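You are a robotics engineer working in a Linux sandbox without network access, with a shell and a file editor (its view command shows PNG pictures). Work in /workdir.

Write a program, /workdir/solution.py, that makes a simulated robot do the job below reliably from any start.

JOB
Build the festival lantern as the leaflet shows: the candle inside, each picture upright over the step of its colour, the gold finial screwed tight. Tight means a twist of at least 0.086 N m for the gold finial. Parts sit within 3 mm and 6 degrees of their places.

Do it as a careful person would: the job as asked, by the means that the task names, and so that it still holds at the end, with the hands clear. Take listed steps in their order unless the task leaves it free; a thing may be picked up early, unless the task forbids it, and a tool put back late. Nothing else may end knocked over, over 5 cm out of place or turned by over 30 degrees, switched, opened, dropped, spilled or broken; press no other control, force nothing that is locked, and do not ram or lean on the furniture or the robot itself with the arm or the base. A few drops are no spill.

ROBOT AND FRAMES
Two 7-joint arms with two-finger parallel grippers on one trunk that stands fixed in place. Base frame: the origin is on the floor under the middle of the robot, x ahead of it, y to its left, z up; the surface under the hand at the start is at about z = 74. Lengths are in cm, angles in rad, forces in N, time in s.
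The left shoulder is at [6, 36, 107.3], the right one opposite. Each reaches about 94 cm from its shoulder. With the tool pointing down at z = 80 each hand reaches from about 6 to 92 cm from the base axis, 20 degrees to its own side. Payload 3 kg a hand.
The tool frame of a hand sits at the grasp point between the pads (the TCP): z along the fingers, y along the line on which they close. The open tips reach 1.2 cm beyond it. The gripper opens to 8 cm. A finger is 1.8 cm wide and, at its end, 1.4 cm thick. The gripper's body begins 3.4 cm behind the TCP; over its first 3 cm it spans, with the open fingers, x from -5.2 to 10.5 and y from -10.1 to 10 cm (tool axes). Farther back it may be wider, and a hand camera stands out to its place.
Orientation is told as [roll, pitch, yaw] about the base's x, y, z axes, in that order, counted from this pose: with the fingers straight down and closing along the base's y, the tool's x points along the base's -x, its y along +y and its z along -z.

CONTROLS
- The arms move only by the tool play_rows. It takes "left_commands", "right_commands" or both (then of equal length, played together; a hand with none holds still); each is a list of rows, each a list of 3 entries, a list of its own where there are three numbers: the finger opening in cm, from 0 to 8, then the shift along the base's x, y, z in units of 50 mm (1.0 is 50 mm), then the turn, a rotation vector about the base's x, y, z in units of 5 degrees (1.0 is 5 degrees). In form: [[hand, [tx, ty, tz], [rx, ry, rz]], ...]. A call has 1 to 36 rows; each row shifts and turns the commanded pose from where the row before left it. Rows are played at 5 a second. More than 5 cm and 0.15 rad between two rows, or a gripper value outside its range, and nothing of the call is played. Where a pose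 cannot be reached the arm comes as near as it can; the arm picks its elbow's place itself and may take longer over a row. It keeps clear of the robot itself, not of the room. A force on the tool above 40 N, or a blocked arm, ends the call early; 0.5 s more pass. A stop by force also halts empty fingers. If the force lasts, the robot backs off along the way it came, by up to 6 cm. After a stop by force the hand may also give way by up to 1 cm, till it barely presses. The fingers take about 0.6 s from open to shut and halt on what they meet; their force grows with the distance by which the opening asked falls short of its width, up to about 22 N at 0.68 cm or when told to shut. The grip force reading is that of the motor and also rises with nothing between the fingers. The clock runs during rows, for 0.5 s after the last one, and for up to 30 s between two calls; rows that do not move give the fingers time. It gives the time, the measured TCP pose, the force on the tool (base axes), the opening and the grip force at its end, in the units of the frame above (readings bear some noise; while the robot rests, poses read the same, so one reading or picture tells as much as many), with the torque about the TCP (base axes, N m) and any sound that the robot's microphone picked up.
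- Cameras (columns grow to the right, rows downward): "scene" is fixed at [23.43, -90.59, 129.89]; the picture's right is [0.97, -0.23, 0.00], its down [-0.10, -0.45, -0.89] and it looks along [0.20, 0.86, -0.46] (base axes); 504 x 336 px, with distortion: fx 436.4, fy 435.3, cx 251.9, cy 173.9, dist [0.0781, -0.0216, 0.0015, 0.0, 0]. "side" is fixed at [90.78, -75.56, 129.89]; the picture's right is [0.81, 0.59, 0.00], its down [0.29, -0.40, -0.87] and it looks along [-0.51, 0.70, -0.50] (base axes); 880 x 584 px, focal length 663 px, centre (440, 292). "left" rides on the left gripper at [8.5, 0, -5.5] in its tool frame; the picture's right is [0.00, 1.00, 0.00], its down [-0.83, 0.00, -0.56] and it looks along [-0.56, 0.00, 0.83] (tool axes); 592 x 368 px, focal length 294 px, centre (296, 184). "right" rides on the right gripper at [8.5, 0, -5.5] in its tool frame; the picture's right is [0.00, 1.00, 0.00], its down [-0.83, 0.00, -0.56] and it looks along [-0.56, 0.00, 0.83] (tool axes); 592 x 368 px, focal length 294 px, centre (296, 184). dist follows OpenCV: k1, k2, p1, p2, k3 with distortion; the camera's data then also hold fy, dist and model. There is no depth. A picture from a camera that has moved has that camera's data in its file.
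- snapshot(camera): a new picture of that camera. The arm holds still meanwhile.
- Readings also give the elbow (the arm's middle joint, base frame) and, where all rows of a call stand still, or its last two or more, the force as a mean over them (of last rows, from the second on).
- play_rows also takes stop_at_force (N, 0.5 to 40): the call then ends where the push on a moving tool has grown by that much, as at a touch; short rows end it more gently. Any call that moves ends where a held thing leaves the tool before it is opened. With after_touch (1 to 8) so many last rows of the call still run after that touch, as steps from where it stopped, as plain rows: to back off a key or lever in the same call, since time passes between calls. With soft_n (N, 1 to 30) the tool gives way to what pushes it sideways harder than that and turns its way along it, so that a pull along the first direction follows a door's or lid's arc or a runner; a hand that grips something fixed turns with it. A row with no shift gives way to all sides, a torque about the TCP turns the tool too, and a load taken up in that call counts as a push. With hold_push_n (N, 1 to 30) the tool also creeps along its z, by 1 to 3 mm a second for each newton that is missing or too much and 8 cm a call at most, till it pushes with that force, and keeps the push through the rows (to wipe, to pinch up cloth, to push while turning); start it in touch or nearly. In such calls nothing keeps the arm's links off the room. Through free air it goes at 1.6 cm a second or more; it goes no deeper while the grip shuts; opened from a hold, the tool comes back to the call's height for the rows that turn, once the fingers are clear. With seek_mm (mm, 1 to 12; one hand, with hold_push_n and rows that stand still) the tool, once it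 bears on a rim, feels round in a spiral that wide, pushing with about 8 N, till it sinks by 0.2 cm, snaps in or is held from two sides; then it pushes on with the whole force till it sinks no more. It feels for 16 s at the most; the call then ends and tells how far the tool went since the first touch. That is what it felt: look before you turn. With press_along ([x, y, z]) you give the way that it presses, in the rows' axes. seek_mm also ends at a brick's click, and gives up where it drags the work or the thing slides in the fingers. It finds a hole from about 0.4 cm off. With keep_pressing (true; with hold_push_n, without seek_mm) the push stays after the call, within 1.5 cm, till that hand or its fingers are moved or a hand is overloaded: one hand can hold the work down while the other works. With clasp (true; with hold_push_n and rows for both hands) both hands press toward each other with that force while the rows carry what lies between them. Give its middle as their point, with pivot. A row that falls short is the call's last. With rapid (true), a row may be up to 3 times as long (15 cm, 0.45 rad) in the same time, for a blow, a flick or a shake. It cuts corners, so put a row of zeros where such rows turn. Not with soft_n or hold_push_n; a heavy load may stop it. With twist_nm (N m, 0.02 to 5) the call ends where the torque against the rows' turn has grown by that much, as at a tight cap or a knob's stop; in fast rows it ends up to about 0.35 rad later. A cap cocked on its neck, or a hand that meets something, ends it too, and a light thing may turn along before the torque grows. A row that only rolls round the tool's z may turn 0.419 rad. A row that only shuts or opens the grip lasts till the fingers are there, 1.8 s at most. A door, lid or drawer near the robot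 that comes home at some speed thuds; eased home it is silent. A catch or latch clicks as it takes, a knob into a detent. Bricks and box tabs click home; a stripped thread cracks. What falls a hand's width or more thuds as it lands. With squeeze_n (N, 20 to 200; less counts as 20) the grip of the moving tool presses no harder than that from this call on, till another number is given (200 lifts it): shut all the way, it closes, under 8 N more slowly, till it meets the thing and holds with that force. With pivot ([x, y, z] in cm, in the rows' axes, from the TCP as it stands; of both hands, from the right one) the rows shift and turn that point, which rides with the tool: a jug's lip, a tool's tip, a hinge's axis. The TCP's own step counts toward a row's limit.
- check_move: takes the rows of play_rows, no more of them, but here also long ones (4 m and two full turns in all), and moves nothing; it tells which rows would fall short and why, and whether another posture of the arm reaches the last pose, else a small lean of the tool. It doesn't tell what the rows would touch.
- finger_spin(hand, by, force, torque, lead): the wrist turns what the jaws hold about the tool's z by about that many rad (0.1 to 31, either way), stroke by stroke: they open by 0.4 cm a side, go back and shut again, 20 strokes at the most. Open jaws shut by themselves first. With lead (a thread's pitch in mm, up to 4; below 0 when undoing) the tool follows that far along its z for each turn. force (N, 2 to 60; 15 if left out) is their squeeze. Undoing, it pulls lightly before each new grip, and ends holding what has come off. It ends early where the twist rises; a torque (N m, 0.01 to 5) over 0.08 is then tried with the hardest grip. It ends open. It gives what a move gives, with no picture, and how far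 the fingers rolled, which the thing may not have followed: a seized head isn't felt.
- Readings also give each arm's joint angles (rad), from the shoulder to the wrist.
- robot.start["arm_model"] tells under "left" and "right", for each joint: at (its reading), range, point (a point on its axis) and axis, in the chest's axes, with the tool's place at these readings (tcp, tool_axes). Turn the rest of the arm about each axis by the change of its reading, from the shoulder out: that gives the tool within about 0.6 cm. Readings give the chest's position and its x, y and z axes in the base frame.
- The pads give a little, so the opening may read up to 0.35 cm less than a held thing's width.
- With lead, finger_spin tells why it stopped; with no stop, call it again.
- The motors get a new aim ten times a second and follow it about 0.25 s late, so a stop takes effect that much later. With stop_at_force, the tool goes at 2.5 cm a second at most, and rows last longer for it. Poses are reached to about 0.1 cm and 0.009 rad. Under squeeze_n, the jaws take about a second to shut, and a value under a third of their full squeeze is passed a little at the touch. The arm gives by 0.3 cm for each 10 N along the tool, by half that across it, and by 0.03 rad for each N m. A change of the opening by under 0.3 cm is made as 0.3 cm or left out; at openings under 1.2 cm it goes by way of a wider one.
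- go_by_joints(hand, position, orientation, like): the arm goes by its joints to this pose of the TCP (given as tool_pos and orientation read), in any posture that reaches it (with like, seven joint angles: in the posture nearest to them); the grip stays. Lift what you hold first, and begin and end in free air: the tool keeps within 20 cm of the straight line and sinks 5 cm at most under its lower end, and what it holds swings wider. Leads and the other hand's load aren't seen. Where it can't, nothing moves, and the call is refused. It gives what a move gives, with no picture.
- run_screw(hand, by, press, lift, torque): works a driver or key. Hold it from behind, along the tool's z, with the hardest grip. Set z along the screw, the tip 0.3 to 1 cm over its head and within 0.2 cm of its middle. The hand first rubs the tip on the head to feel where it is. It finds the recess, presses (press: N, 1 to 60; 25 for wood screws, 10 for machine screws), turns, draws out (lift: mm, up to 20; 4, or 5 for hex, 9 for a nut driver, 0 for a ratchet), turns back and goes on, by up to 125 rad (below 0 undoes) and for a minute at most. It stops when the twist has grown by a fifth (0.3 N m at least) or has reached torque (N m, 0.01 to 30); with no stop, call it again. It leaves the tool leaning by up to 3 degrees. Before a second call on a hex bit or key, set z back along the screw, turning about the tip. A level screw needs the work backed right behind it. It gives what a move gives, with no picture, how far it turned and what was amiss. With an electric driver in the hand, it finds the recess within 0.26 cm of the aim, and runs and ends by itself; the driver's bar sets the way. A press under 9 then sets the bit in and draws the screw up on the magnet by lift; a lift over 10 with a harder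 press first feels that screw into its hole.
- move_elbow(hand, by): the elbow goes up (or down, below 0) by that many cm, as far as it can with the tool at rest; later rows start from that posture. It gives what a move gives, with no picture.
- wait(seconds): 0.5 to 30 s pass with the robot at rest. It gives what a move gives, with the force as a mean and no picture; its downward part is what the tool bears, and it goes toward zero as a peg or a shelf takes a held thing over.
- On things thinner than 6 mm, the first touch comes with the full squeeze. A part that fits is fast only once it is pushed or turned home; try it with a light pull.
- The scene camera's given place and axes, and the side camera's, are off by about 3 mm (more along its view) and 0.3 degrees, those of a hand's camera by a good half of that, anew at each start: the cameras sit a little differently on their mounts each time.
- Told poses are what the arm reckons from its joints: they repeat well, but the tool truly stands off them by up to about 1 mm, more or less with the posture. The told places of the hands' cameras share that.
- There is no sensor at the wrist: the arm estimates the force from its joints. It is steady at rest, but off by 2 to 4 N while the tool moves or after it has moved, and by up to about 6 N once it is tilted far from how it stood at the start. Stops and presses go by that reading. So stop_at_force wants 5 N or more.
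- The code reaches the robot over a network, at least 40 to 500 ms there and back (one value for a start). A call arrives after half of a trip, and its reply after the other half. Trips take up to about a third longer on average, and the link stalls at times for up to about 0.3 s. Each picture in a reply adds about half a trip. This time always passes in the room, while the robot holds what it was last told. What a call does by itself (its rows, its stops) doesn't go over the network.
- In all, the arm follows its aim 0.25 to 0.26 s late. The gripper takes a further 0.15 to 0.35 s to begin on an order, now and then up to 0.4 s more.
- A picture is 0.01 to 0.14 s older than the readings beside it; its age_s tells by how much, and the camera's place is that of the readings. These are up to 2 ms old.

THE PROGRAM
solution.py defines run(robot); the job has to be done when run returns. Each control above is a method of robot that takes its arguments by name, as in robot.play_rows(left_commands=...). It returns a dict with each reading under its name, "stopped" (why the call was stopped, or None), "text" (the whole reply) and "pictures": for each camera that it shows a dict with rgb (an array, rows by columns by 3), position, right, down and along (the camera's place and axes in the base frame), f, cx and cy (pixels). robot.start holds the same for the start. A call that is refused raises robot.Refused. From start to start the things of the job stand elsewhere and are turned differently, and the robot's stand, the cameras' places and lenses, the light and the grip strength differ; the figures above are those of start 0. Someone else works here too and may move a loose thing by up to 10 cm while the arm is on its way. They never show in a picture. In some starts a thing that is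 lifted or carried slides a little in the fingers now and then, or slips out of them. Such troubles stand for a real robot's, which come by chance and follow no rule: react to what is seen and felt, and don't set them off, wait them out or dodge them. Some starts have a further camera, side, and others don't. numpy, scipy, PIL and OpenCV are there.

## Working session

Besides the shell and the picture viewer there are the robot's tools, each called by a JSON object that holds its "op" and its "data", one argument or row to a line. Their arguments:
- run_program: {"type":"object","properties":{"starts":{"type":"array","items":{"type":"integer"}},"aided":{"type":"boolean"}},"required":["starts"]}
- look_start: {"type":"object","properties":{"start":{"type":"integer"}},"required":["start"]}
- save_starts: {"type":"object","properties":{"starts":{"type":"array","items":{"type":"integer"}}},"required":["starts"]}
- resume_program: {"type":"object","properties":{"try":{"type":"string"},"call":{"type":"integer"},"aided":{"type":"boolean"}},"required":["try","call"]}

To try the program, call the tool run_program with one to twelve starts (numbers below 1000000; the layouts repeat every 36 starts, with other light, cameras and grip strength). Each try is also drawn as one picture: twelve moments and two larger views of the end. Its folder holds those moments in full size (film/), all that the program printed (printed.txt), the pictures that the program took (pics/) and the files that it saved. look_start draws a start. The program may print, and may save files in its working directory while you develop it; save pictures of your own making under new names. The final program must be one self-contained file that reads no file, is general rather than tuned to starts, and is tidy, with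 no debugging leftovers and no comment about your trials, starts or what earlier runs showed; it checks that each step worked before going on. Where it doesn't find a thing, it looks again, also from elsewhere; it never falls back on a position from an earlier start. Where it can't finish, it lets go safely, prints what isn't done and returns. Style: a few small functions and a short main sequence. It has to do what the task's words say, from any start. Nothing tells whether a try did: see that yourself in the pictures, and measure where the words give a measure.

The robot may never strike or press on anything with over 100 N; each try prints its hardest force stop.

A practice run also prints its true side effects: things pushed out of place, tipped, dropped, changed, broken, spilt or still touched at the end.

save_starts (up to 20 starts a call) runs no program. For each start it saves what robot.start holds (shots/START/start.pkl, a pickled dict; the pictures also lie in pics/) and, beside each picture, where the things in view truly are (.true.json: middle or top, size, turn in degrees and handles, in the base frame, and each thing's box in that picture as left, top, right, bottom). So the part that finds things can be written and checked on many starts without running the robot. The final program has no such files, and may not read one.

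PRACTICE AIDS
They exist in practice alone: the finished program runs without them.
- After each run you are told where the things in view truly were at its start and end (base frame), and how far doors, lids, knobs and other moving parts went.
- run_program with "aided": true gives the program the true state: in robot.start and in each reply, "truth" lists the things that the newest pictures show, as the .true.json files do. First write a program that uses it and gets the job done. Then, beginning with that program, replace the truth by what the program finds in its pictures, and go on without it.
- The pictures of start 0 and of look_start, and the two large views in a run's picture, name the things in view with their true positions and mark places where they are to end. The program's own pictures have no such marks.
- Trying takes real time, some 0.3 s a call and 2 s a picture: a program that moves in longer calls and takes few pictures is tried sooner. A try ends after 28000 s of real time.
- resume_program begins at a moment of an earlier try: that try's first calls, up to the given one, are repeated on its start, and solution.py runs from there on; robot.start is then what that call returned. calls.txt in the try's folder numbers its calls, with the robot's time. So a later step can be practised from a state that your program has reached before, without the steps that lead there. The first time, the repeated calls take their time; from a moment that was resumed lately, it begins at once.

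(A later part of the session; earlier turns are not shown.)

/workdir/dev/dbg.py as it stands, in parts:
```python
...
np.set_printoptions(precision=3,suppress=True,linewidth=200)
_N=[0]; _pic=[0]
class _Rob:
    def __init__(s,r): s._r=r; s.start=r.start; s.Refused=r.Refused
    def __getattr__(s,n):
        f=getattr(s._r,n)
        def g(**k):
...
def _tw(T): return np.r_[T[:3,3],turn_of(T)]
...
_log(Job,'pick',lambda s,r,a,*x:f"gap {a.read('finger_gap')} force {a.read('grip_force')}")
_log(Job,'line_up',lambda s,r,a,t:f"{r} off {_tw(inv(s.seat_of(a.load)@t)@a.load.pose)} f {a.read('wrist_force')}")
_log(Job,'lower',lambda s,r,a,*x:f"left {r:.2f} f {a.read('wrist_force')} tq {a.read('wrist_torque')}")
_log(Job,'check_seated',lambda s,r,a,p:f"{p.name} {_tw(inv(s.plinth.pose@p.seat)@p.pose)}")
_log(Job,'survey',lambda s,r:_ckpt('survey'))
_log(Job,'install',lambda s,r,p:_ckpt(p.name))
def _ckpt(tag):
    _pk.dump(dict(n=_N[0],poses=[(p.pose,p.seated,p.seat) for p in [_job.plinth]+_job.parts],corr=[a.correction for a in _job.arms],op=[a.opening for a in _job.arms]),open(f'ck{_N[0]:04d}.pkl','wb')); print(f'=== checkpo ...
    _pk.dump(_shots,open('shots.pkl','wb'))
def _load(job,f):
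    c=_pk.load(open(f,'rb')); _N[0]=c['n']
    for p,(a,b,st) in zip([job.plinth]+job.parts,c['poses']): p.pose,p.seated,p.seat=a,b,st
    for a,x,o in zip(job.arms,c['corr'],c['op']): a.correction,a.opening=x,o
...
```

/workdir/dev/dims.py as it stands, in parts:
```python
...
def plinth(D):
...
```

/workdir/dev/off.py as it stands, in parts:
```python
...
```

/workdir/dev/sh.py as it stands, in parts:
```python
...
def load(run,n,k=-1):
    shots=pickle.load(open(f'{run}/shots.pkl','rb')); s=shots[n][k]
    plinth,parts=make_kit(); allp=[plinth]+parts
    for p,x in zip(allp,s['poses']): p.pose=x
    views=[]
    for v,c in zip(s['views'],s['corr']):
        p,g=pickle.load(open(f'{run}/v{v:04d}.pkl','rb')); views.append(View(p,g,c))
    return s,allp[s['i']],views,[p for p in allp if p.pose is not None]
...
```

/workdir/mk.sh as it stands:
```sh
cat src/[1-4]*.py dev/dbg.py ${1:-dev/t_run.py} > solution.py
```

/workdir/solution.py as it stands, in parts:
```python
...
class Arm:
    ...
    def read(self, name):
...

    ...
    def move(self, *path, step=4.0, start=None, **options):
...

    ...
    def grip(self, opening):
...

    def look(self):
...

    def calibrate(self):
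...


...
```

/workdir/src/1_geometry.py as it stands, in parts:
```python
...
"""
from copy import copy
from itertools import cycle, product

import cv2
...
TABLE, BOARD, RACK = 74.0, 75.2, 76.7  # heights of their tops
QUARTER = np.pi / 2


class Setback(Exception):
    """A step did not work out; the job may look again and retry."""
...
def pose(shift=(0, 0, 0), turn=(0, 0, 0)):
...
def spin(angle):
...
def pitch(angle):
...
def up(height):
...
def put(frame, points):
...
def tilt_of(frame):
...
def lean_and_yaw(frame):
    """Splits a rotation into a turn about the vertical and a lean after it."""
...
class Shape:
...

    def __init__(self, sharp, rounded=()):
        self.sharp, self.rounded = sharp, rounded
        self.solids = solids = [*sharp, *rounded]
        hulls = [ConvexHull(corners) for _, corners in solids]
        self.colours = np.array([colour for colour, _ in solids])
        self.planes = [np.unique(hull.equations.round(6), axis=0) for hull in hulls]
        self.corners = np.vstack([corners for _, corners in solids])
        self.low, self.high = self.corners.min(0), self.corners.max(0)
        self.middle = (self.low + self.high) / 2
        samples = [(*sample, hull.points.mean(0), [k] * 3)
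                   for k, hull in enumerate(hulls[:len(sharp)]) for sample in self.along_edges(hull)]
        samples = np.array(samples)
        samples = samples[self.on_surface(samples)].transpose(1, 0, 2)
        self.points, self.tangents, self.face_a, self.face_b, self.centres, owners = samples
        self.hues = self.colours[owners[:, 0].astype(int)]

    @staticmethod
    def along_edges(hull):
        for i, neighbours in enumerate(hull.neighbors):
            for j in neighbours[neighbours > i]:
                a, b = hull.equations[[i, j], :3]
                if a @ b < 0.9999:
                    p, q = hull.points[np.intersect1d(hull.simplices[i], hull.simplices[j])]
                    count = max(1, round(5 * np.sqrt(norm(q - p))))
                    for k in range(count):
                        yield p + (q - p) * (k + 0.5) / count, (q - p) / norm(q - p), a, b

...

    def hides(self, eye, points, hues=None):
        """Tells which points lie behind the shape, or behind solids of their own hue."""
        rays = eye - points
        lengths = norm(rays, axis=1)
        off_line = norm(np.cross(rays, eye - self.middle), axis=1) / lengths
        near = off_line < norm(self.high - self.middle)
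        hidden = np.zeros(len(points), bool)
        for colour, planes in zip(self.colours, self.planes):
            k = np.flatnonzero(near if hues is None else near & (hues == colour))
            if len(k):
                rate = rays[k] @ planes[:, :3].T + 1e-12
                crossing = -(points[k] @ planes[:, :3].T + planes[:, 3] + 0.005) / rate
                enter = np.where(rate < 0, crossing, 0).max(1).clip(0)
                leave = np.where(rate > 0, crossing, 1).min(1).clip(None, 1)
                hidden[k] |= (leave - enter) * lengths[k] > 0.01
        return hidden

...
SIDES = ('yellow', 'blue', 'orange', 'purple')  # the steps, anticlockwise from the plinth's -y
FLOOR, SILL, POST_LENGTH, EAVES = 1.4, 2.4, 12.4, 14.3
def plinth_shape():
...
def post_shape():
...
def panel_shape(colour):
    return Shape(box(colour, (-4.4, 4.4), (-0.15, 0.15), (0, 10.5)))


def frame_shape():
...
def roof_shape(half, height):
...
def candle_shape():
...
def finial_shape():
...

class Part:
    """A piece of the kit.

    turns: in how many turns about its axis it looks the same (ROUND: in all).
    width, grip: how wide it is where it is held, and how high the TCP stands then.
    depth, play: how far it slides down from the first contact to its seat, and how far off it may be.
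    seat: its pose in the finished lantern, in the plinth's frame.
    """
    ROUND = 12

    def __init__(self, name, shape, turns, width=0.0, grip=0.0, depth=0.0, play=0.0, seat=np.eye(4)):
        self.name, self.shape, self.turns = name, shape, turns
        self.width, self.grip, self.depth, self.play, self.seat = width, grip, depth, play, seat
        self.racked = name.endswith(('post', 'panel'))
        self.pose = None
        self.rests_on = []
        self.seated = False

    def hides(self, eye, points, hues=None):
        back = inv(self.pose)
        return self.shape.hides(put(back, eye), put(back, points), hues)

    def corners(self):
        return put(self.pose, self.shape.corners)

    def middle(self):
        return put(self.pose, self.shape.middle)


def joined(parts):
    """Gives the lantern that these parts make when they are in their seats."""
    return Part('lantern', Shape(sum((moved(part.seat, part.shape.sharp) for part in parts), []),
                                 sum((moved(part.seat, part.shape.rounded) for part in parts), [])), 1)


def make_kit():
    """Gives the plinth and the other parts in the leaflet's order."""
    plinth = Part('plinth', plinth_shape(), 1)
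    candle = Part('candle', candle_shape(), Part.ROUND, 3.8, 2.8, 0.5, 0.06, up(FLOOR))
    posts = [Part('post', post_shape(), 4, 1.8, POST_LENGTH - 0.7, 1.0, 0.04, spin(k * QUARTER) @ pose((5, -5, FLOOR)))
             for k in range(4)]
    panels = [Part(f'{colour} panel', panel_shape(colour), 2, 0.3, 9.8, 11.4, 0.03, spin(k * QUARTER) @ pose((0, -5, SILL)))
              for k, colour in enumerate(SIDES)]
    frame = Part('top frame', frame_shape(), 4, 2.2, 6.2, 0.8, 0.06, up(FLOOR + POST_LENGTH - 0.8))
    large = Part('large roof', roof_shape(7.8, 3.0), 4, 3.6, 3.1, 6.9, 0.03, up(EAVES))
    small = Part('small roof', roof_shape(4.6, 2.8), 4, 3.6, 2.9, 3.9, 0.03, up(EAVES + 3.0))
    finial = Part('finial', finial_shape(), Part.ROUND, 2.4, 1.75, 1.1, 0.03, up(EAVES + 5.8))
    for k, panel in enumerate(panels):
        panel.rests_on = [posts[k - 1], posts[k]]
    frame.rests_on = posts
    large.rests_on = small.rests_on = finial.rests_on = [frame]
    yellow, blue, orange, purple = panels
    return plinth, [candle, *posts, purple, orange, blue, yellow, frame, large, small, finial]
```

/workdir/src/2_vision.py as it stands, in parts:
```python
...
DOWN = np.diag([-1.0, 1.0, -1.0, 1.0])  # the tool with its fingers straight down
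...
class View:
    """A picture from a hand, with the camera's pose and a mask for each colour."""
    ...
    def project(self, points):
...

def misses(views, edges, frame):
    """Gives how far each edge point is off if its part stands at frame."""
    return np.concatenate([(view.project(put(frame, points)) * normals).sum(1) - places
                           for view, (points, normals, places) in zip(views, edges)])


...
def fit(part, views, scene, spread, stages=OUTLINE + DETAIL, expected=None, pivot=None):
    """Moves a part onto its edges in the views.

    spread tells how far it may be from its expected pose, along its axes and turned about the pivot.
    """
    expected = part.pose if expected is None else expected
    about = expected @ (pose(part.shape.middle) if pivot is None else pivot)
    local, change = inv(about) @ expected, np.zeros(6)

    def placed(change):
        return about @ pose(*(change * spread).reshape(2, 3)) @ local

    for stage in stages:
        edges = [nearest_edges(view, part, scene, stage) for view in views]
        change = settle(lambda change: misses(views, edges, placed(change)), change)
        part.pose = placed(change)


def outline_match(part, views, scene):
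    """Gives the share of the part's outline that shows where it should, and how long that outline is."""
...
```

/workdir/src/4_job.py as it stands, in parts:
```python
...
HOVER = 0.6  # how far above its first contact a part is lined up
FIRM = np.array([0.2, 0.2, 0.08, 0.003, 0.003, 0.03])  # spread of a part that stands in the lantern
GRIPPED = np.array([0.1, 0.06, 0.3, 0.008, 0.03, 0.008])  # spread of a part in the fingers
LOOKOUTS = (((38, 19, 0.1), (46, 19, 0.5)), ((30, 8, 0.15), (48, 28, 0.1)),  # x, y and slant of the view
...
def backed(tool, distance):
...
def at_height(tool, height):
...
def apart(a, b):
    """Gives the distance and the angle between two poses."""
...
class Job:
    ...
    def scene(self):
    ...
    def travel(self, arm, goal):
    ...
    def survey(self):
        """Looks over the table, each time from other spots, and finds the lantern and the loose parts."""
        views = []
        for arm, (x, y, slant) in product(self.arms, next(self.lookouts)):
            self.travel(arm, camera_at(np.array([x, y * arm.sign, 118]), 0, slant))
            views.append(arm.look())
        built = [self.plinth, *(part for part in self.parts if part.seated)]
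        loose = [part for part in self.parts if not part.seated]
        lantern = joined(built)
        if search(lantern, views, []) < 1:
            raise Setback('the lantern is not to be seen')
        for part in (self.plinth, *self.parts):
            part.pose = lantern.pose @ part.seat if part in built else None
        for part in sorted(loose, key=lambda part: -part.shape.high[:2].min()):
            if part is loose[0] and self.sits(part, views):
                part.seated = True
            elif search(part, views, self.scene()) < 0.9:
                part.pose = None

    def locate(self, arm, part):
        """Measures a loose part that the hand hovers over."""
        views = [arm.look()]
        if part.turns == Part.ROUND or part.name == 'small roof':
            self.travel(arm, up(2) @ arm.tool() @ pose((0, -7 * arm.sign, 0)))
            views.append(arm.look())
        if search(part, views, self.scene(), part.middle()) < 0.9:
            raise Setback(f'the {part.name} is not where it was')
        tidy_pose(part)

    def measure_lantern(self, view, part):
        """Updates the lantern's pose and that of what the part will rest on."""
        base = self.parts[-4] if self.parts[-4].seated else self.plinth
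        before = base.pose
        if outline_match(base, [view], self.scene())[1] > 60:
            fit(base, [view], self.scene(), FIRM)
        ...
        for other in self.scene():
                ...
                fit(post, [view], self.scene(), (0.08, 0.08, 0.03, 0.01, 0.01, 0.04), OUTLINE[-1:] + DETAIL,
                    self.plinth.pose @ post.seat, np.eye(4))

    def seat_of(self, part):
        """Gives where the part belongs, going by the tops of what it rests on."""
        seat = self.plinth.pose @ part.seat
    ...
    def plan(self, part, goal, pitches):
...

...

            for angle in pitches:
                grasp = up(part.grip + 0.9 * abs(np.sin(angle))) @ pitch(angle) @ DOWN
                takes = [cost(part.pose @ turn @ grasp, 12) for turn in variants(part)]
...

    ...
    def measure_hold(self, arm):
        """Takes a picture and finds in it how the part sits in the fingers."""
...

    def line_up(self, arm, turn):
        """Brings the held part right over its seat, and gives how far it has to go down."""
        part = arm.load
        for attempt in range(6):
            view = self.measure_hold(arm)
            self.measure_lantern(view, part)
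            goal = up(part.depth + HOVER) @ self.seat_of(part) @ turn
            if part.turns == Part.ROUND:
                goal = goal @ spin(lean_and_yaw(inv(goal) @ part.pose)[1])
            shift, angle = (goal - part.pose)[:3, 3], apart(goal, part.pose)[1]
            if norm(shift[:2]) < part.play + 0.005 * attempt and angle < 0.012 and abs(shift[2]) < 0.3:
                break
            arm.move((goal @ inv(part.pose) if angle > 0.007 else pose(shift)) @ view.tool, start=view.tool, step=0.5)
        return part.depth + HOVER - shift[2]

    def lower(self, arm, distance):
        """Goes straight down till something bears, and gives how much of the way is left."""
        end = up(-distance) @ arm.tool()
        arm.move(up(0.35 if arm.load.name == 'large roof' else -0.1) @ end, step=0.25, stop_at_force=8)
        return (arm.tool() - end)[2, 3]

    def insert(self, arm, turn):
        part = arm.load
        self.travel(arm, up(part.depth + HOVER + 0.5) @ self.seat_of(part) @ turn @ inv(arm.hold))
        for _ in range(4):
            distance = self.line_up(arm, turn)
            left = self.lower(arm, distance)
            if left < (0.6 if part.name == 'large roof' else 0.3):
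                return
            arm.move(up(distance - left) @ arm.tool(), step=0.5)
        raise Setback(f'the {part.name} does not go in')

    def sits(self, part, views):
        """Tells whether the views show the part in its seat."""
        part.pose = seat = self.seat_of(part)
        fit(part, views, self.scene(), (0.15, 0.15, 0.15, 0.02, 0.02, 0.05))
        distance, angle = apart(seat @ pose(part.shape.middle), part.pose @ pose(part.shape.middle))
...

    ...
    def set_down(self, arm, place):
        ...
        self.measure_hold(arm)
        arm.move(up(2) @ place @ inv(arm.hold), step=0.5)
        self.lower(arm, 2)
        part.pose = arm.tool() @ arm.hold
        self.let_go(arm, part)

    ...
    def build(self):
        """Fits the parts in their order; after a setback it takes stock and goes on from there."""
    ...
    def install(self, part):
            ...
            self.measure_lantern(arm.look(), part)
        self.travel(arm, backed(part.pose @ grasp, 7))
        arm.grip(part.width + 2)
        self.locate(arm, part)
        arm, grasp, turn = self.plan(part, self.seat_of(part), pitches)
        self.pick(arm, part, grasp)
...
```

View /workdir/dev/a.png

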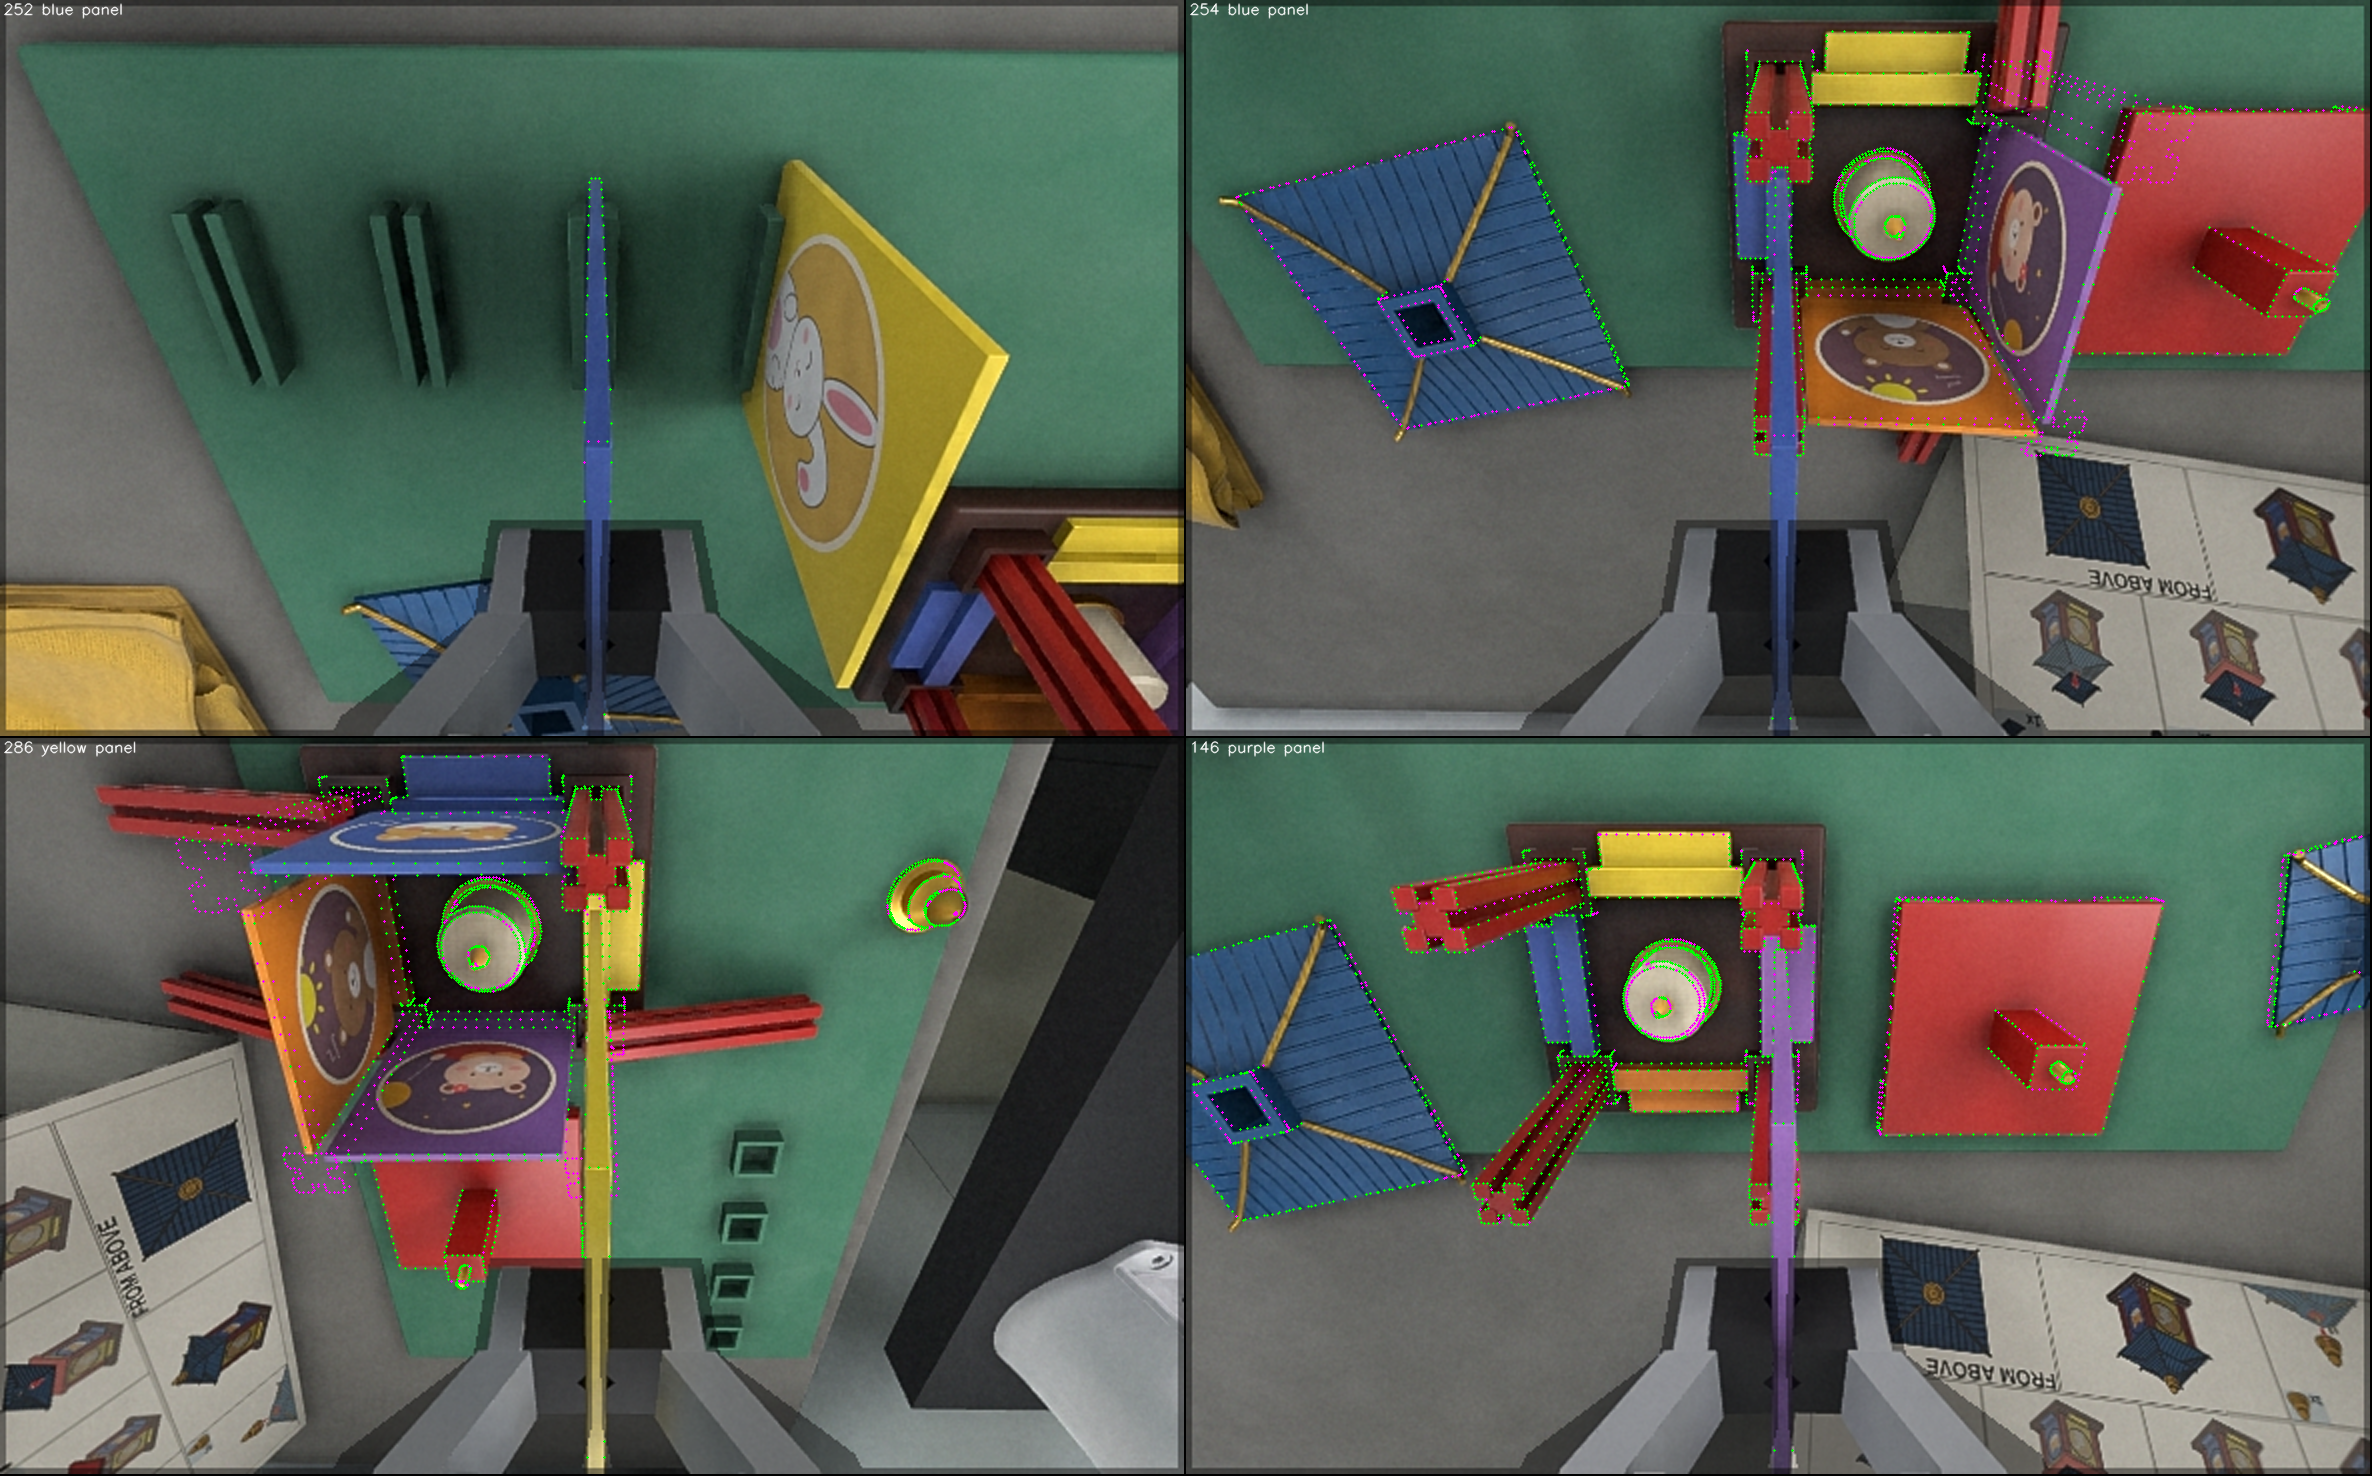

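```bash
cd /workdir && python - <<'EOF'
s=open('src/1_geometry.py').read()
s=s.replace("def __init__(self, sharp, rounded=()):","def __init__(self, sharp, rounded=(), fewest=1):")
s=s.replace("self.along_edges(hull)]","self.along_edges(hull, fewest)]").replace("def along_edges(hull):","def along_edges(hull, fewest):").replace("count = max(1, round(5","count = max(fewest, round(5")
s=s.replace("(-0.15, 0.15), (0, 10.5)))","(-0.15, 0.15), (0, 10.5)), fewest=10)")
a=s.index("class Part:"); b=s.index("    def hides(self, eye, points, hues=None):\n        back")
s=s[:a]+'''@dataclass(eq=False)
class Part:
    """A piece of the kit."""
    name: str
    shape: Shape
    turns: int = 1  # in how many turns about its axis it looks the same
    seat: np.ndarray = None  # its pose in the finished lantern, in the plinth's frame
    width: float = 0  # between the fingers
    grip: tuple = (0, 0, 0)  # where the TCP holds it
    depth: float = 0  # how far it goes down from the first contact to its seat
    play: float = 0  # how well it has to be lined up
    slide: float = 0  # the last bit of the way, which it slides by itself
    racked: bool = False
    rests_on: tuple = ()
    pose: np.ndarray = None
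    seated: bool = False

'''+s[b:]
s=s.replace("from copy import copy\n","from copy import copy\nfrom dataclasses import dataclass\n")
s=s.replace("QUARTER = np.pi / 2\n","QUARTER = np.pi / 2\nROUND = 12  # so many turns are tried for a round part\n")
s=s.replace("for part in parts), [])), 1)","for part in parts), [])))")
a=s.index("    plinth = Part('plinth'"); b=s.index("    yellow, blue, orange, purple = panels")
s=s[:a]+'''    plinth = Part('plinth', plinth_shape(), seat=np.eye(4))
    candle = Part('candle', candle_shape(), ROUND, up(FLOOR + 0.15), 3.8, (0, 0, 2.8), 0.4, 0.06)
    posts = [Part('post', post_shape(), 4, spin(k * QUARTER) @ pose((5, -5, FLOOR)),
                  1.8, (0, 0, POST_LENGTH - 0.7), 1.0, 0.04, racked=True) for k in range(4)]
    panels = [Part(f'{colour} panel', panel_shape(colour), 2, spin(k * QUARTER) @ pose((0, -5, SILL)),
                   0.3, (2.4, 0, 10), 11.4, 0.035, slide=0.8, racked=True, rests_on=(posts[k - 1], posts[k]))
              for k, colour in enumerate(SIDES)]
    frame = Part('top frame', frame_shape(), 4, up(FLOOR + POST_LENGTH - 0.8),
                 2.2, (0, 0, 6.2), 0.8, 0.06, rests_on=posts)
    large = Part('large roof', roof_shape(7.8, 3.0), 4, up(EAVES),
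                 3.6, (0, 0, 3.1), 6.9, 0.03, slide=0.45, rests_on=[frame])
    small = Part('small roof', roof_shape(4.6, 2.8), 4, up(EAVES + 3), 3.6, (0, 0, 2.9), 3.9, 0.03, rests_on=[frame])
    finial = Part('finial', finial_shape(), ROUND, up(EAVES + 5.8), 2.4, (0, 0, 1.5), 1.1, 0.03, rests_on=[frame])
'''+s[b:]
open('src/1_geometry.py','w').write(s)

s=open('src/2_vision.py').read()
s=s.replace("Part.ROUND","ROUND")
s=s.replace('''def misses(views, edges, frame):
    """Gives how far each edge point is off if its part stands at frame."""
    return np.concatenate([(view.project(put(frame, points)) * normals).sum(1) - places
''','''def misses(views, edges, frame, swell=0):
    """Gives how far each edge point is off if its part stands at frame and shows swell pixels too wide."""
    return np.concatenate([(view.project(put(frame, points)) * normals).sum(1) + swell * norm(normals, axis=1) - places
''')
s=s.replace("local, change = inv(about) @ expected, np.zeros(6)","local, change = inv(about) @ expected, np.zeros(7)")
s=s.replace("return about @ pose(*(change * spread).reshape(2, 3)) @ local","return about @ pose(*(change[:6] * spread).reshape(2, 3)) @ local")
s=s.replace("misses(views, edges, placed(change)), change)\n        part.pose","misses(views, edges, placed(change), 0.3 * change[6]), change)\n        part.pose")
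open('src/2_vision.py','w').write(s)

s=open('src/4_job.py').read()
s=s.replace("Part.ROUND","ROUND")
s=s.replace('''        views = [arm.look()]
        if part.turns == ROUND or part.name == 'small roof':
            self.travel(arm, up(2) @ arm.tool() @ pose((0, -7 * arm.sign, 0)))
            views.append(arm.look())
''','''        views = []
        for tool in (up(2) @ hover @ pose((0, -7 * arm.sign, 0)), hover):
            self.travel(arm, tool)
            views.append(arm.look())
''').replace('''    def locate(self, arm, part):
        """Measures a loose part that the hand hovers over."""''','''    def locate(self, arm, part, hover):
        """Measures a loose part from beside and from where the hand hovers over it."""''')
s=s.replace('''        self.travel(arm, backed(part.pose @ grasp, 7))
        arm.grip(part.width + 2)
        self.locate(arm, part)
''','''        self.locate(arm, part, backed(part.pose @ grasp, 7))
''')
s=s.replace("grasp = up(part.grip + 0.9 * abs(np.sin(angle))) @ pitch(angle) @ DOWN","grasp = up(0.6 * abs(np.sin(angle))) @ pose(part.grip) @ pitch(angle) @ DOWN")
a=s.index("    def line_up("); b=s.index("    def sits(")
s=s[:a]+'''    def line_up(self, arm, turn):
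        """Brings the held part right over its seat."""
        part = arm.load
        rise = up(part.depth + HOVER)
        self.travel(arm, up(0.4) @ rise @ self.seat_of(part) @ turn @ inv(arm.hold) @ pose((0.6, 0, 0)))
        view = self.measure_hold(arm)
        for attempt in range(8):
            part.pose = view.tool @ arm.hold
            if attempt < 2:
                self.measure_lantern(view, part)
            goal = rise @ self.seat_of(part) @ turn
            if part.turns == ROUND:
                goal = goal @ spin(lean_and_yaw(inv(goal) @ part.pose)[1])
            shift, angle = (goal - part.pose)[:3, 3], apart(goal, part.pose)[1]
            if norm(shift[:2]) < part.play + 0.005 * attempt and angle < 0.012 and abs(shift[2]) < 0.2:
                return up(shift[2]) @ view.tool
            arm.move((goal @ inv(part.pose) if angle > 0.007 else pose(shift)) @ view.tool, start=view.tool, step=0.5)
            view = arm.look()
        raise Setback(f'the {part.name} cannot be lined up')

    def lower(self, arm, end):
        """Goes straight down till something bears, and gives how much of the way is left."""
        start = arm.tool()
        arm.move(up(end - 0.1 - start[2, 3]) @ start, start=start, step=0.25, stop_at_force=8)
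        return arm.tool()[2, 3] - end

    def insert(self, arm, turn):
        part = arm.load
        for _ in range(4):
            above = self.line_up(arm, turn)
            if self.lower(arm, above[2, 3] - HOVER - part.depth + part.slide) < 0.3:
                return
            arm.move(above, step=0.5)
        raise Setback(f'the {part.name} does not go in')

'''+s[b:]
s=s.replace("        arm.move(up(2) @ place @ inv(arm.hold), step=0.5)\n        self.lower(arm, 2)\n","        arm.move(up(2) @ place @ inv(arm.hold), step=0.5)\n        self.lower(arm, (place @ inv(arm.hold))[2, 3])\n")
s=s.replace('''                    self.plinth.pose @ post.seat, np.eye(4))
''','''                    self.plinth.pose @ post.seat, np.eye(4))
                if outline_match(post, [view], self.scene())[0] < 0.2:
                    raise Setback('a post does not stand in its place')
''')
s=s.replace("GRIPPED = np.array([0.1, 0.06, 0.3, 0.008, 0.03, 0.008])","GRIPPED = np.array([0.15, 0.08, 0.3, 0.008, 0.02, 0.008])")
open('src/4_job.py','w').write(s)

s=open('dev/dbg.py').read()
s=s.replace("_N=[0]; _pic=[0]","""_N=[0]; _pic=[0]
import builtins as _bi
def print(*a,**k):
    with open('log.txt','a') as f: _bi.print(*a,file=f)
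    if not str(a[0]).startswith(('   [','[','===')): _bi.print(*a)""")
s=s.replace("""lambda s,r,a,t:f"{r} off""","""lambda s,r,a,t:f"off""")
s=s.replace("f\"{p.name} {_tw(inv(s.plinth.pose@p.seat)@p.pose)}\")","f\"{p.name} {_tw(inv(s.plinth.pose@p.seat)@p.pose)}\")\n_log(Job,'set_down',lambda s,r,a,p:'done')")
s=s.replace("(p.pose,p.seated,p.seat)","(p.pose,p.seated,None)").replace("p.pose,p.seated,p.seat=a,b,st","p.pose,p.seated=a,b")
open('dev/dbg.py','w').write(s)
EOF
cat > dev/t_run.py <<'EOF'
def run(robot):
    job=Job(_Rob(robot))
    try:
        for a in job.arms: a.calibrate(); a.move(at_height(a.tool(),110))
        job.build()
    finally: _pk.dump(_shots,open('shots.pkl','wb'))
EOF
cat > res.sh <<'EOF'
# res.sh run ckpt [tail]: builds a dev program that resumes from a checkpoint
cat src/[1-4]*.py dev/dbg.py > solution.py
python - "$1" "$2" >> solution.py <<'PY'
import sys,glob,base64
f=glob.glob(f'runs/{sys.argv[1]}*')[0]+f'/ck{int(sys.argv[2]):04d}.pkl'
am=glob.glob('shots/0/start.pkl')[0]
print(f"_CK={base64.b64encode(open(f,'rb').read())!r}")
PY
cat ${3:-dev/t_res.py} >> solution.py
EOF
cat > dev/t_res.py <<'EOF'
def _resume(robot):
    import base64
    open('ck.pkl','wb').write(base64.b64decode(_CK))
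    r=_Rob(robot); r.start=dict(robot.start); r.start.update({k:v for k,v in robot.wait(seconds=0.5).items() if k!='pictures'})
    if 'arm_model' not in r.start: r.start['arm_model']={h:{'point':[None,[6,36*s,0]]} for h,s in(('left',1),('right',-1))}
    job=Job(r); _load(job,'ck.pkl'); _N[0]+=1; return job
def run(robot):
    job=_resume(robot)
    try:
        try:
            for p in job.parts[:-1]:
                if not p.seated: job.install(p)
        except Setback as e: print('Setback',e); job.build()
    finally: _pk.dump(_shots,open('shots.pkl','wb'))
EOF
sh res.sh 014 131; python -c "
import pickle; s=pickle.load(open('shots/0/start.pkl','rb')); print(s['arm_model']['left']['point'][:2])"; python -c "import solution"
```

```text
[[6.0, 36.0, 0.0], [6.0, 36.0, 0.0]]
```

{"op": "resume_program", "data": {
  "try": "014_start7",
  "call": 131,
  "aided": true
}}

```text
start 7: the program ran to its end; ended at 361 s after 80 calls; force stops 0; side effects: none; picture: runs/015_start7/film.png
truly, at the start (base frame, cm): lantern plinth middle [51.9, 3.6, 76.4], turned -89.0 degrees; battery candle middle [30.3, 15.0, 77.8], turned 27.0 degrees; lantern post middle [36.3, 35.8, 81.4], turned -89.0 degrees; lantern post middle [36.4, 29.8, 81.4], turned -89.0 degrees; lantern post middle [36.5, 23.8, 81.4], turned -89.0 degrees; lantern post middle [36.7, 17.8, 81.4], turned -89.0 degrees; yellow picture panel middle [36.2, -12.7, 80.4], turned 1.0 degrees; blue picture panel middle [36.3, -18.3, 80.4], turned 1.0 degrees; orange picture panel middle [36.4, -23.9, 80.4], turned 1.0 degrees; purple picture panel middle [36.5, -29.5, 80.4], turned 1.0 degrees; top frame middle [54.1, 21.4, 79.3], turned -89.0 degrees; large roof middle [58.7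, -20.0, 76.7], turned -76.0 degrees; small roof middle [48.5, 39.9, 76.6], turned -74.0 degrees; gold finial middle [30.9, 2.1, 76.8], turned -39.0 degrees; lantern leaflet middle [80.3, 30.3, 87.3], turned -99.0 degrees; green craft board middle [45.9, 3.5, 75.3], turned -89.0 degrees
truly, at the end (base frame, cm): lantern plinth middle [51.9, 3.6, 76.4], turned -89.0 degrees; battery candle middle [51.9, 3.6, 79.4], turned -6.0 degrees; lantern post middle [57.0, -1.2, 82.8], turned -89.0 degrees; lantern post middle [62.9, 8.8, 76.9], turned -90.0 degrees; lantern post middle [41.3, 8.3, 77.5], turned -89.0 degrees; lantern post middle [47.0, -1.4, 82.8], turned -89.0 degrees; yellow picture panel middle [36.2, -12.7, 80.4], turned 1.0 degrees; blue picture panel middle [36.3, -18.3, 80.4], turned 1.0 degrees; orange picture panel middle [41.3, -30.7, 76.4], turned 12.0 degrees; purple picture panel middle [52.5, 8.6, 82.8], turned 1.0 degrees; top frame middle [54.1, 21.4, 79.3], turned -89.0 degrees; large roof middle [58.7, -20.0, 76.7], turned -76.0 degrees; small roof middle [48.5, 39.9, 76.6], turned -74.0 degrees; gold finial middle [30.9, 2.1, 76.8], turned -39.0 degrees; green craft board middle [45.9, 3.5, 75.3], turned -89.0 degrees
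Setback a post does not stand in its place
Setback: the purple panel is not to be seen.
Setback: the orange panel left the fingers.
Setback: the orange panel is not to be seen.
Setback: the orange panel is not to be seen.
```

```bash
cd /workdir && cut -c1-180 runs/015_start7/log.txt | head -90 | grep -v "search \(large\|top\|small\|finial\)"
```

```text
[134] plan purple panel: right take [ 38.8 -29.4  85.1] lean 0 yaw 1 strain 1.4 give [54.3  8.7 87.6] lean 0 yaw 1 strain 1.0
   [138] search purple panel 1.40 at [ 36.468 -29.404  80.509] tilt 0.1 yaw 1.0 | err [-0.03  0.1   0.11] yaw -0.0 tilt 0.1/0
[139] plan purple panel: right take [ 38.9 -29.4  85.3] lean 0 yaw 1 strain 1.3 give [54.3  8.7 87.6] lean 0 yaw 1 strain 1.0
   [143] fit purple panel d=[ 0.034 -0.009  0.004  0.001  0.001  0.001] out=0.64/68 det=0.99/78 | err [0.01 0.08 0.11] yaw 0.0 tilt 0.1/0
[145] pick gap 0.26 force 22.2
   [146] fit purple panel (held) d=[ 0.054 -0.038 -0.096 -0.005 -0.002  0.003] out=0.48/64 det=1.00/74 | err [0.11 0.07 0.  ] yaw -0.2 tilt 0.4/0
   [148] fit purple panel (held) d=[ 0.09   0.088 -0.104  0.011 -0.008 -0.004] out=0.63/25 det=0.59/71 | err [-0.13  0.08  0.23] yaw 0.4 tilt 1.1/3
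   [148] fit plinth d=[-0.04  -0.024  0.131  0.001 -0.001  0.001] out=0.96/267 det=0.82/520 | err [0.01 0.05 0.02] yaw -0.0 tilt 0.2/0
   [148] fit post d=[-0.07   0.02  -0.063  0.     0.003  0.002] out=0.68/42 det=0.98/54 | err [0.06 0.08 0.03] yaw 0.1 tilt 0.2/0
   [148] fit post d=[-0.091  0.061 -0.048  0.001  0.009  0.004] out=0.84/51 det=0.92/66 | err [0.07 0.05 0.05] yaw -0.6 tilt 0.4/0
   [150] fit plinth d=[-0.02  -0.01   0.027  0.001  0.     0.001] out=0.95/265 det=0.81/535 | err [-0.    0.07  0.05] yaw 0.0 tilt 0.2/0
   [150] fit post d=[-0.014 -0.004  0.003 -0.001  0.001 -0.009] out=0.85/55 det=0.93/74 | err [0.04 0.09 0.06] yaw -0.4 tilt 0.2/0
   [150] fit post d=[ 0.114 -0.03   0.009 -0.003 -0.012  0.005] out=0.81/57 det=0.84/69 | err [0.01 0.08 0.09] yaw -0.3 tilt 0.5/0
[152] line_up off [-0.027  0.076 12.043  0.001  0.004 -0.001] f [ 1.2 -0.8  1.2]
[154] lower left 0.10 f [ 1.7 -0.6  0. ] tq [-0.08  0.12  0.24]
   [157] fit plinth d=[ 0.01  -0.009  0.017  0.    -0.    -0.   ] out=0.91/265 det=0.85/552 | err [-0.01  0.06  0.07] yaw 0.0 tilt 0.2/0
   [157] fit post d=[-0.014 -0.028 -0.006  0.01   0.003 -0.025] out=0.21/66 det=0.22/107 | err [-5.98 -0.01  5.97] yaw -0.8 tilt 0.8/110
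   [157] fit post d=[-0.054  0.008 -0.009  0.012  0.012 -0.033] out=0.05/53 det=0.39/61 | err [5.48 0.34 5.39] yaw -2.2 tilt 0.6/104
[157] check_seated SETBACK a post does not stand in its place
[157] install SETBACK a post does not stand in its place
Setback a post does not stand in its place
   [167] search lantern 1.28 at [51.826  3.735 82.135] tilt 0.2 yaw -88.9 | err [-0.07  0.13  5.74] yaw 0.1 tilt 0.2/0
   [167] fit purple panel d=[-0.481  0.035  0.087 -0.002 -0.008  0.004] out=0.78/99 det=0.81/212 | err [-0.25  0.1   0.16] yaw 0.3 tilt 0.6/0
   [167] search purple panel 0.69 at [52.58  10.832 80.622] tilt 0.4 yaw 1.5 | err [ 0.08  2.23 -2.18] yaw 0.5 tilt 0.4/0
   [167] search orange panel 1.30 at [ 36.268 -23.824  80.4  ] tilt 0.2 yaw 1.1 | err [-0.13  0.08 -0.  ] yaw 0.1 tilt 0.2/0
   [167] search blue panel 1.29 at [ 36.152 -18.161  80.395] tilt 0.1 yaw 1.4 | err [-0.15  0.14 -0.  ] yaw 0.4 tilt 0.1/0
   [167] search yellow panel 1.58 at [ 36.106 -12.593  80.478] tilt 0.2 yaw -178.7 | err [-0.09  0.11  0.08] yaw 0.3 tilt 0.2/0
=== checkpoint 167 survey
[167] install SETBACK the purple panel is not to be seen
Setback: the purple panel is not to be seen.
   [177] search lantern 1.14 at [51.801  3.713 82.166] tilt 0.2 yaw -88.8 | err [-0.1   0.11  5.77] yaw 0.2 tilt 0.2/0
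   [177] fit purple panel d=[ 0.02   0.032  0.023 -0.001 -0.004 -0.001] out=0.78/53 det=0.85/115 | err [-0.8   0.07  0.14] yaw 0.1 tilt 0.4/0
   [177] search orange panel 1.29 at [ 36.287 -23.773  80.438] tilt 0.2 yaw 1.0 | err [-0.11  0.13  0.04] yaw 0.0 tilt 0.2/0
   [177] search blue panel 1.51 at [ 36.189 -18.16   80.481] tilt 0.1 yaw 0.8 | err [-0.11  0.14  0.08] yaw -0.2 tilt 0.1/0
   [177] search yellow panel 1.60 at [ 36.094 -12.57   80.506] tilt 0.1 yaw 1.0 | err [-0.11  0.13  0.11] yaw 0.0 tilt 0.1/0
=== checkpoint 177 survey
[178] plan orange panel: right take [ 38.7 -23.7  85.2] lean 0 yaw 1 strain 0.7 give [56.8  6.2 87.6] lean 0 yaw 91 strain 0.0
   [182] search orange panel 1.62 at [ 36.36  -23.814  80.508] tilt 0.1 yaw 1.0 | err [-0.04  0.09  0.11] yaw -0.0 tilt 0.1/0
[183] plan orange panel: right take [ 38.8 -23.8  85.3] lean 0 yaw 1 strain 0.7 give [56.8  6.2 87.6] lean 0 yaw 91 strain 0.0
   [187] fit orange panel d=[-0.058  0.003  0.084  0.001 -0.003 -0.001] out=0.85/68 det=0.87/78 | err [-0.11  0.08  0.19] yaw -0.1 tilt 0.2/0
[189] pick gap 0.26 force 22.2
   [190] fit orange panel (held) d=[ 0.067 -0.044 -0.096 -0.005 -0.012  0.001] out=0.84/65 det=0.85/75 | err [0.04 0.08 0.02] yaw 0.2 tilt 0.9/0
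   [191] STOP stopped in row 4 (right hand): the held thing left the tool; the commanded pose is now the [([1.8, 0.4, 0.0], [38.76, -23.72, 98.35])] None
[191] line_up SETBACK the orange panel left the fingers
[191] install SETBACK the orange panel left the fingers
Setback: the orange panel left the fingers.
   [201] search lantern 1.35 at [51.841  3.699 82.182] tilt 0.1 yaw -88.9 | err [-0.06  0.1   5.78] yaw 0.1 tilt 0.1/0
   [201] fit orange panel d=[ 0.011  0.503  0.089  0.02  -0.001 -0.016] out=0.40/88 det=0.48/159 | err [15.14 34.49  6.61] yaw -11.8 tilt 1.2/92
   [201] search orange panel 0.57 at [ 40.327 -29.732  80.379] tilt 0.8 yaw 103.3 | err [-0.97  0.97  3.98] yaw 1.3 tilt 0.8/92
   [201] search blue panel 1.46 at [ 36.25  -18.157  80.519] tilt 0.1 yaw 0.8 | err [-0.05  0.14  0.12] yaw -0.2 tilt 0.1/0
   [201] search yellow panel 1.52 at [ 36.12  -12.578  80.531] tilt 0.2 yaw -179.2 | err [-0.08  0.12  0.13] yaw -0.2 tilt 0.2/0
=== checkpoint 201 survey
[201] install SETBACK the orange panel is not to be seen
Setback: the orange panel is not to be seen.
   [211] search lantern 1.39 at [51.831  3.709 82.143] tilt 0.2 yaw -89.0 | err [-0.07  0.11  5.74] yaw 0.0 tilt 0.2/0
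   [211] fit orange panel d=[ 0.016  0.183 -0.14  -0.001 -0.01   0.07 ] out=0.00/77 det=0.38/123 | err [15.35 34.46  6.33] yaw -7.0 tilt 0.6/92
   [211] search orange panel 0.69 at [ 36.55  -25.305  80.454] tilt 0.1 yaw 101.2 | err [-4.75  5.4   4.05] yaw -0.8 tilt 0.1/92
   [211] search blue panel 1.28 at [ 36.157 -18.16   80.454] tilt 0.2 yaw 1.2 | err [-0.14  0.14  0.05] yaw 0.2 tilt 0.2/0
   [211] search yellow panel 1.56 at [ 36.113 -12.598  80.482] tilt 0.1 yaw -179.0 | err [-0.09  0.1   0.08] yaw -0.0 tilt 0.1/0
=== checkpoint 211 survey
[211] install SETBACK the orange panel is not to be seen
Setback: the orange panel is not to be seen.
```

```bash
cd /workdir && cat > dev/inhand.py <<'EOF'
from sh import *
def inhand(run):
    shots=pickle.load(open(f'{run}/shots.pkl','rb')); last=None
    for f in sorted(glob.glob(f'{run}/v*.pkl')):
        p,g=pickle.load(open(f,'rb')); n=int(f[-8:-4])
        if not p.get('truth') or not any(abs(g-w)<.15 for w in(.3,1.8,3.75,2.2,3.6,2.4)): continue
        v=View(p,g,np.eye(4)); th=p['truth']; th=th['things'] if isinstance(th,dict) else th
        t=min((t for t in th if 'centre' in t and 'board' not in t['name']),key=lambda t:norm(put(inv(v.tool),t['centre'])-(0,0,4)))
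        c=put(inv(v.tool),t['centre'])
        if norm(c[:2])>3 or c[2]>7: continue
        if last is None or last[0]!=t['name'] or norm(c-last[1])>.16: print(n,t['name'],c,'tilt',t['tilt'],'tool lean',round(np.degrees(tilt_of(v.tool@DOWN)),1),'gap',g)
        last=(t['name'],c)
for r in sys.argv[1:]: print(r); inhand(glob.glob(f'runs/{r}*')[0])
EOF
python dev/inhand.py 014 015;  python dev/sh.py 015 2 1184 146:0:f 148:0:f
```

```text
014
28 battery candle [ 0.14 -0.07  0.23] tilt 0 tool lean 0.4 gap 3.76
30 lantern plinth [-0.2  -0.23  4.91] tilt 0 tool lean 1.0 gap 3.76
32 lantern plinth [-0.06 -0.06  4.23] tilt 0 tool lean 1.0 gap 3.76
46 lantern post [ 0.11 -0.07  5.34] tilt 0 tool lean 0.4 gap 3.75
97 lantern post [ 0.09 -0.02  5.29] tilt 0 tool lean 0.5 gap 1.8
141 purple picture panel [-0.64 -0.2   4.85] tilt 0 tool lean 7.8 gap 2.26
171 orange picture panel [-0.6  -0.16  4.92] tilt 0 tool lean 7.6 gap 2.29
173 orange picture panel [-0.76 -0.17  4.76] tilt 0 tool lean 7.7 gap 2.29
196 orange picture panel [-0.07 -0.13  4.67] tilt 0 tool lean 0.5 gap 2.29
226 blue picture panel [ 2.28 -0.24  4.63] tilt 0 tool lean 0.4 gap 2.29
247 blue picture panel [ 0.04 -0.17  4.81] tilt 0 tool lean 0.5 gap 2.29
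249 blue picture panel [-0.18 -0.21  4.6 ] tilt 0 tool lean 0.6 gap 2.29
279 yellow picture panel [-0.07 -0.17  4.78] tilt 0 tool lean 0.5 gap 2.29
282 yellow picture panel [-0.05 -0.04  4.69] tilt 0 tool lean 0.5 gap 0.3
315 top frame [0.12 0.02 1.92] tilt 0 tool lean 0.6 gap 2.21
015
143 purple picture panel [ 2.4  -0.19  4.94] tilt 0 tool lean 0.5 gap 2.26
148 purple picture panel [ 2.17 -0.06  5.18] tilt 3 tool lean 0.7 gap 0.26
187 orange picture panel [ 2.4  -0.25  5.  ] tilt 0 tool lean 0.4 gap 2.25
190 orange picture panel [ 2.44 -0.09  4.87] tilt 0 tool lean 0.4 gap 0.26
```

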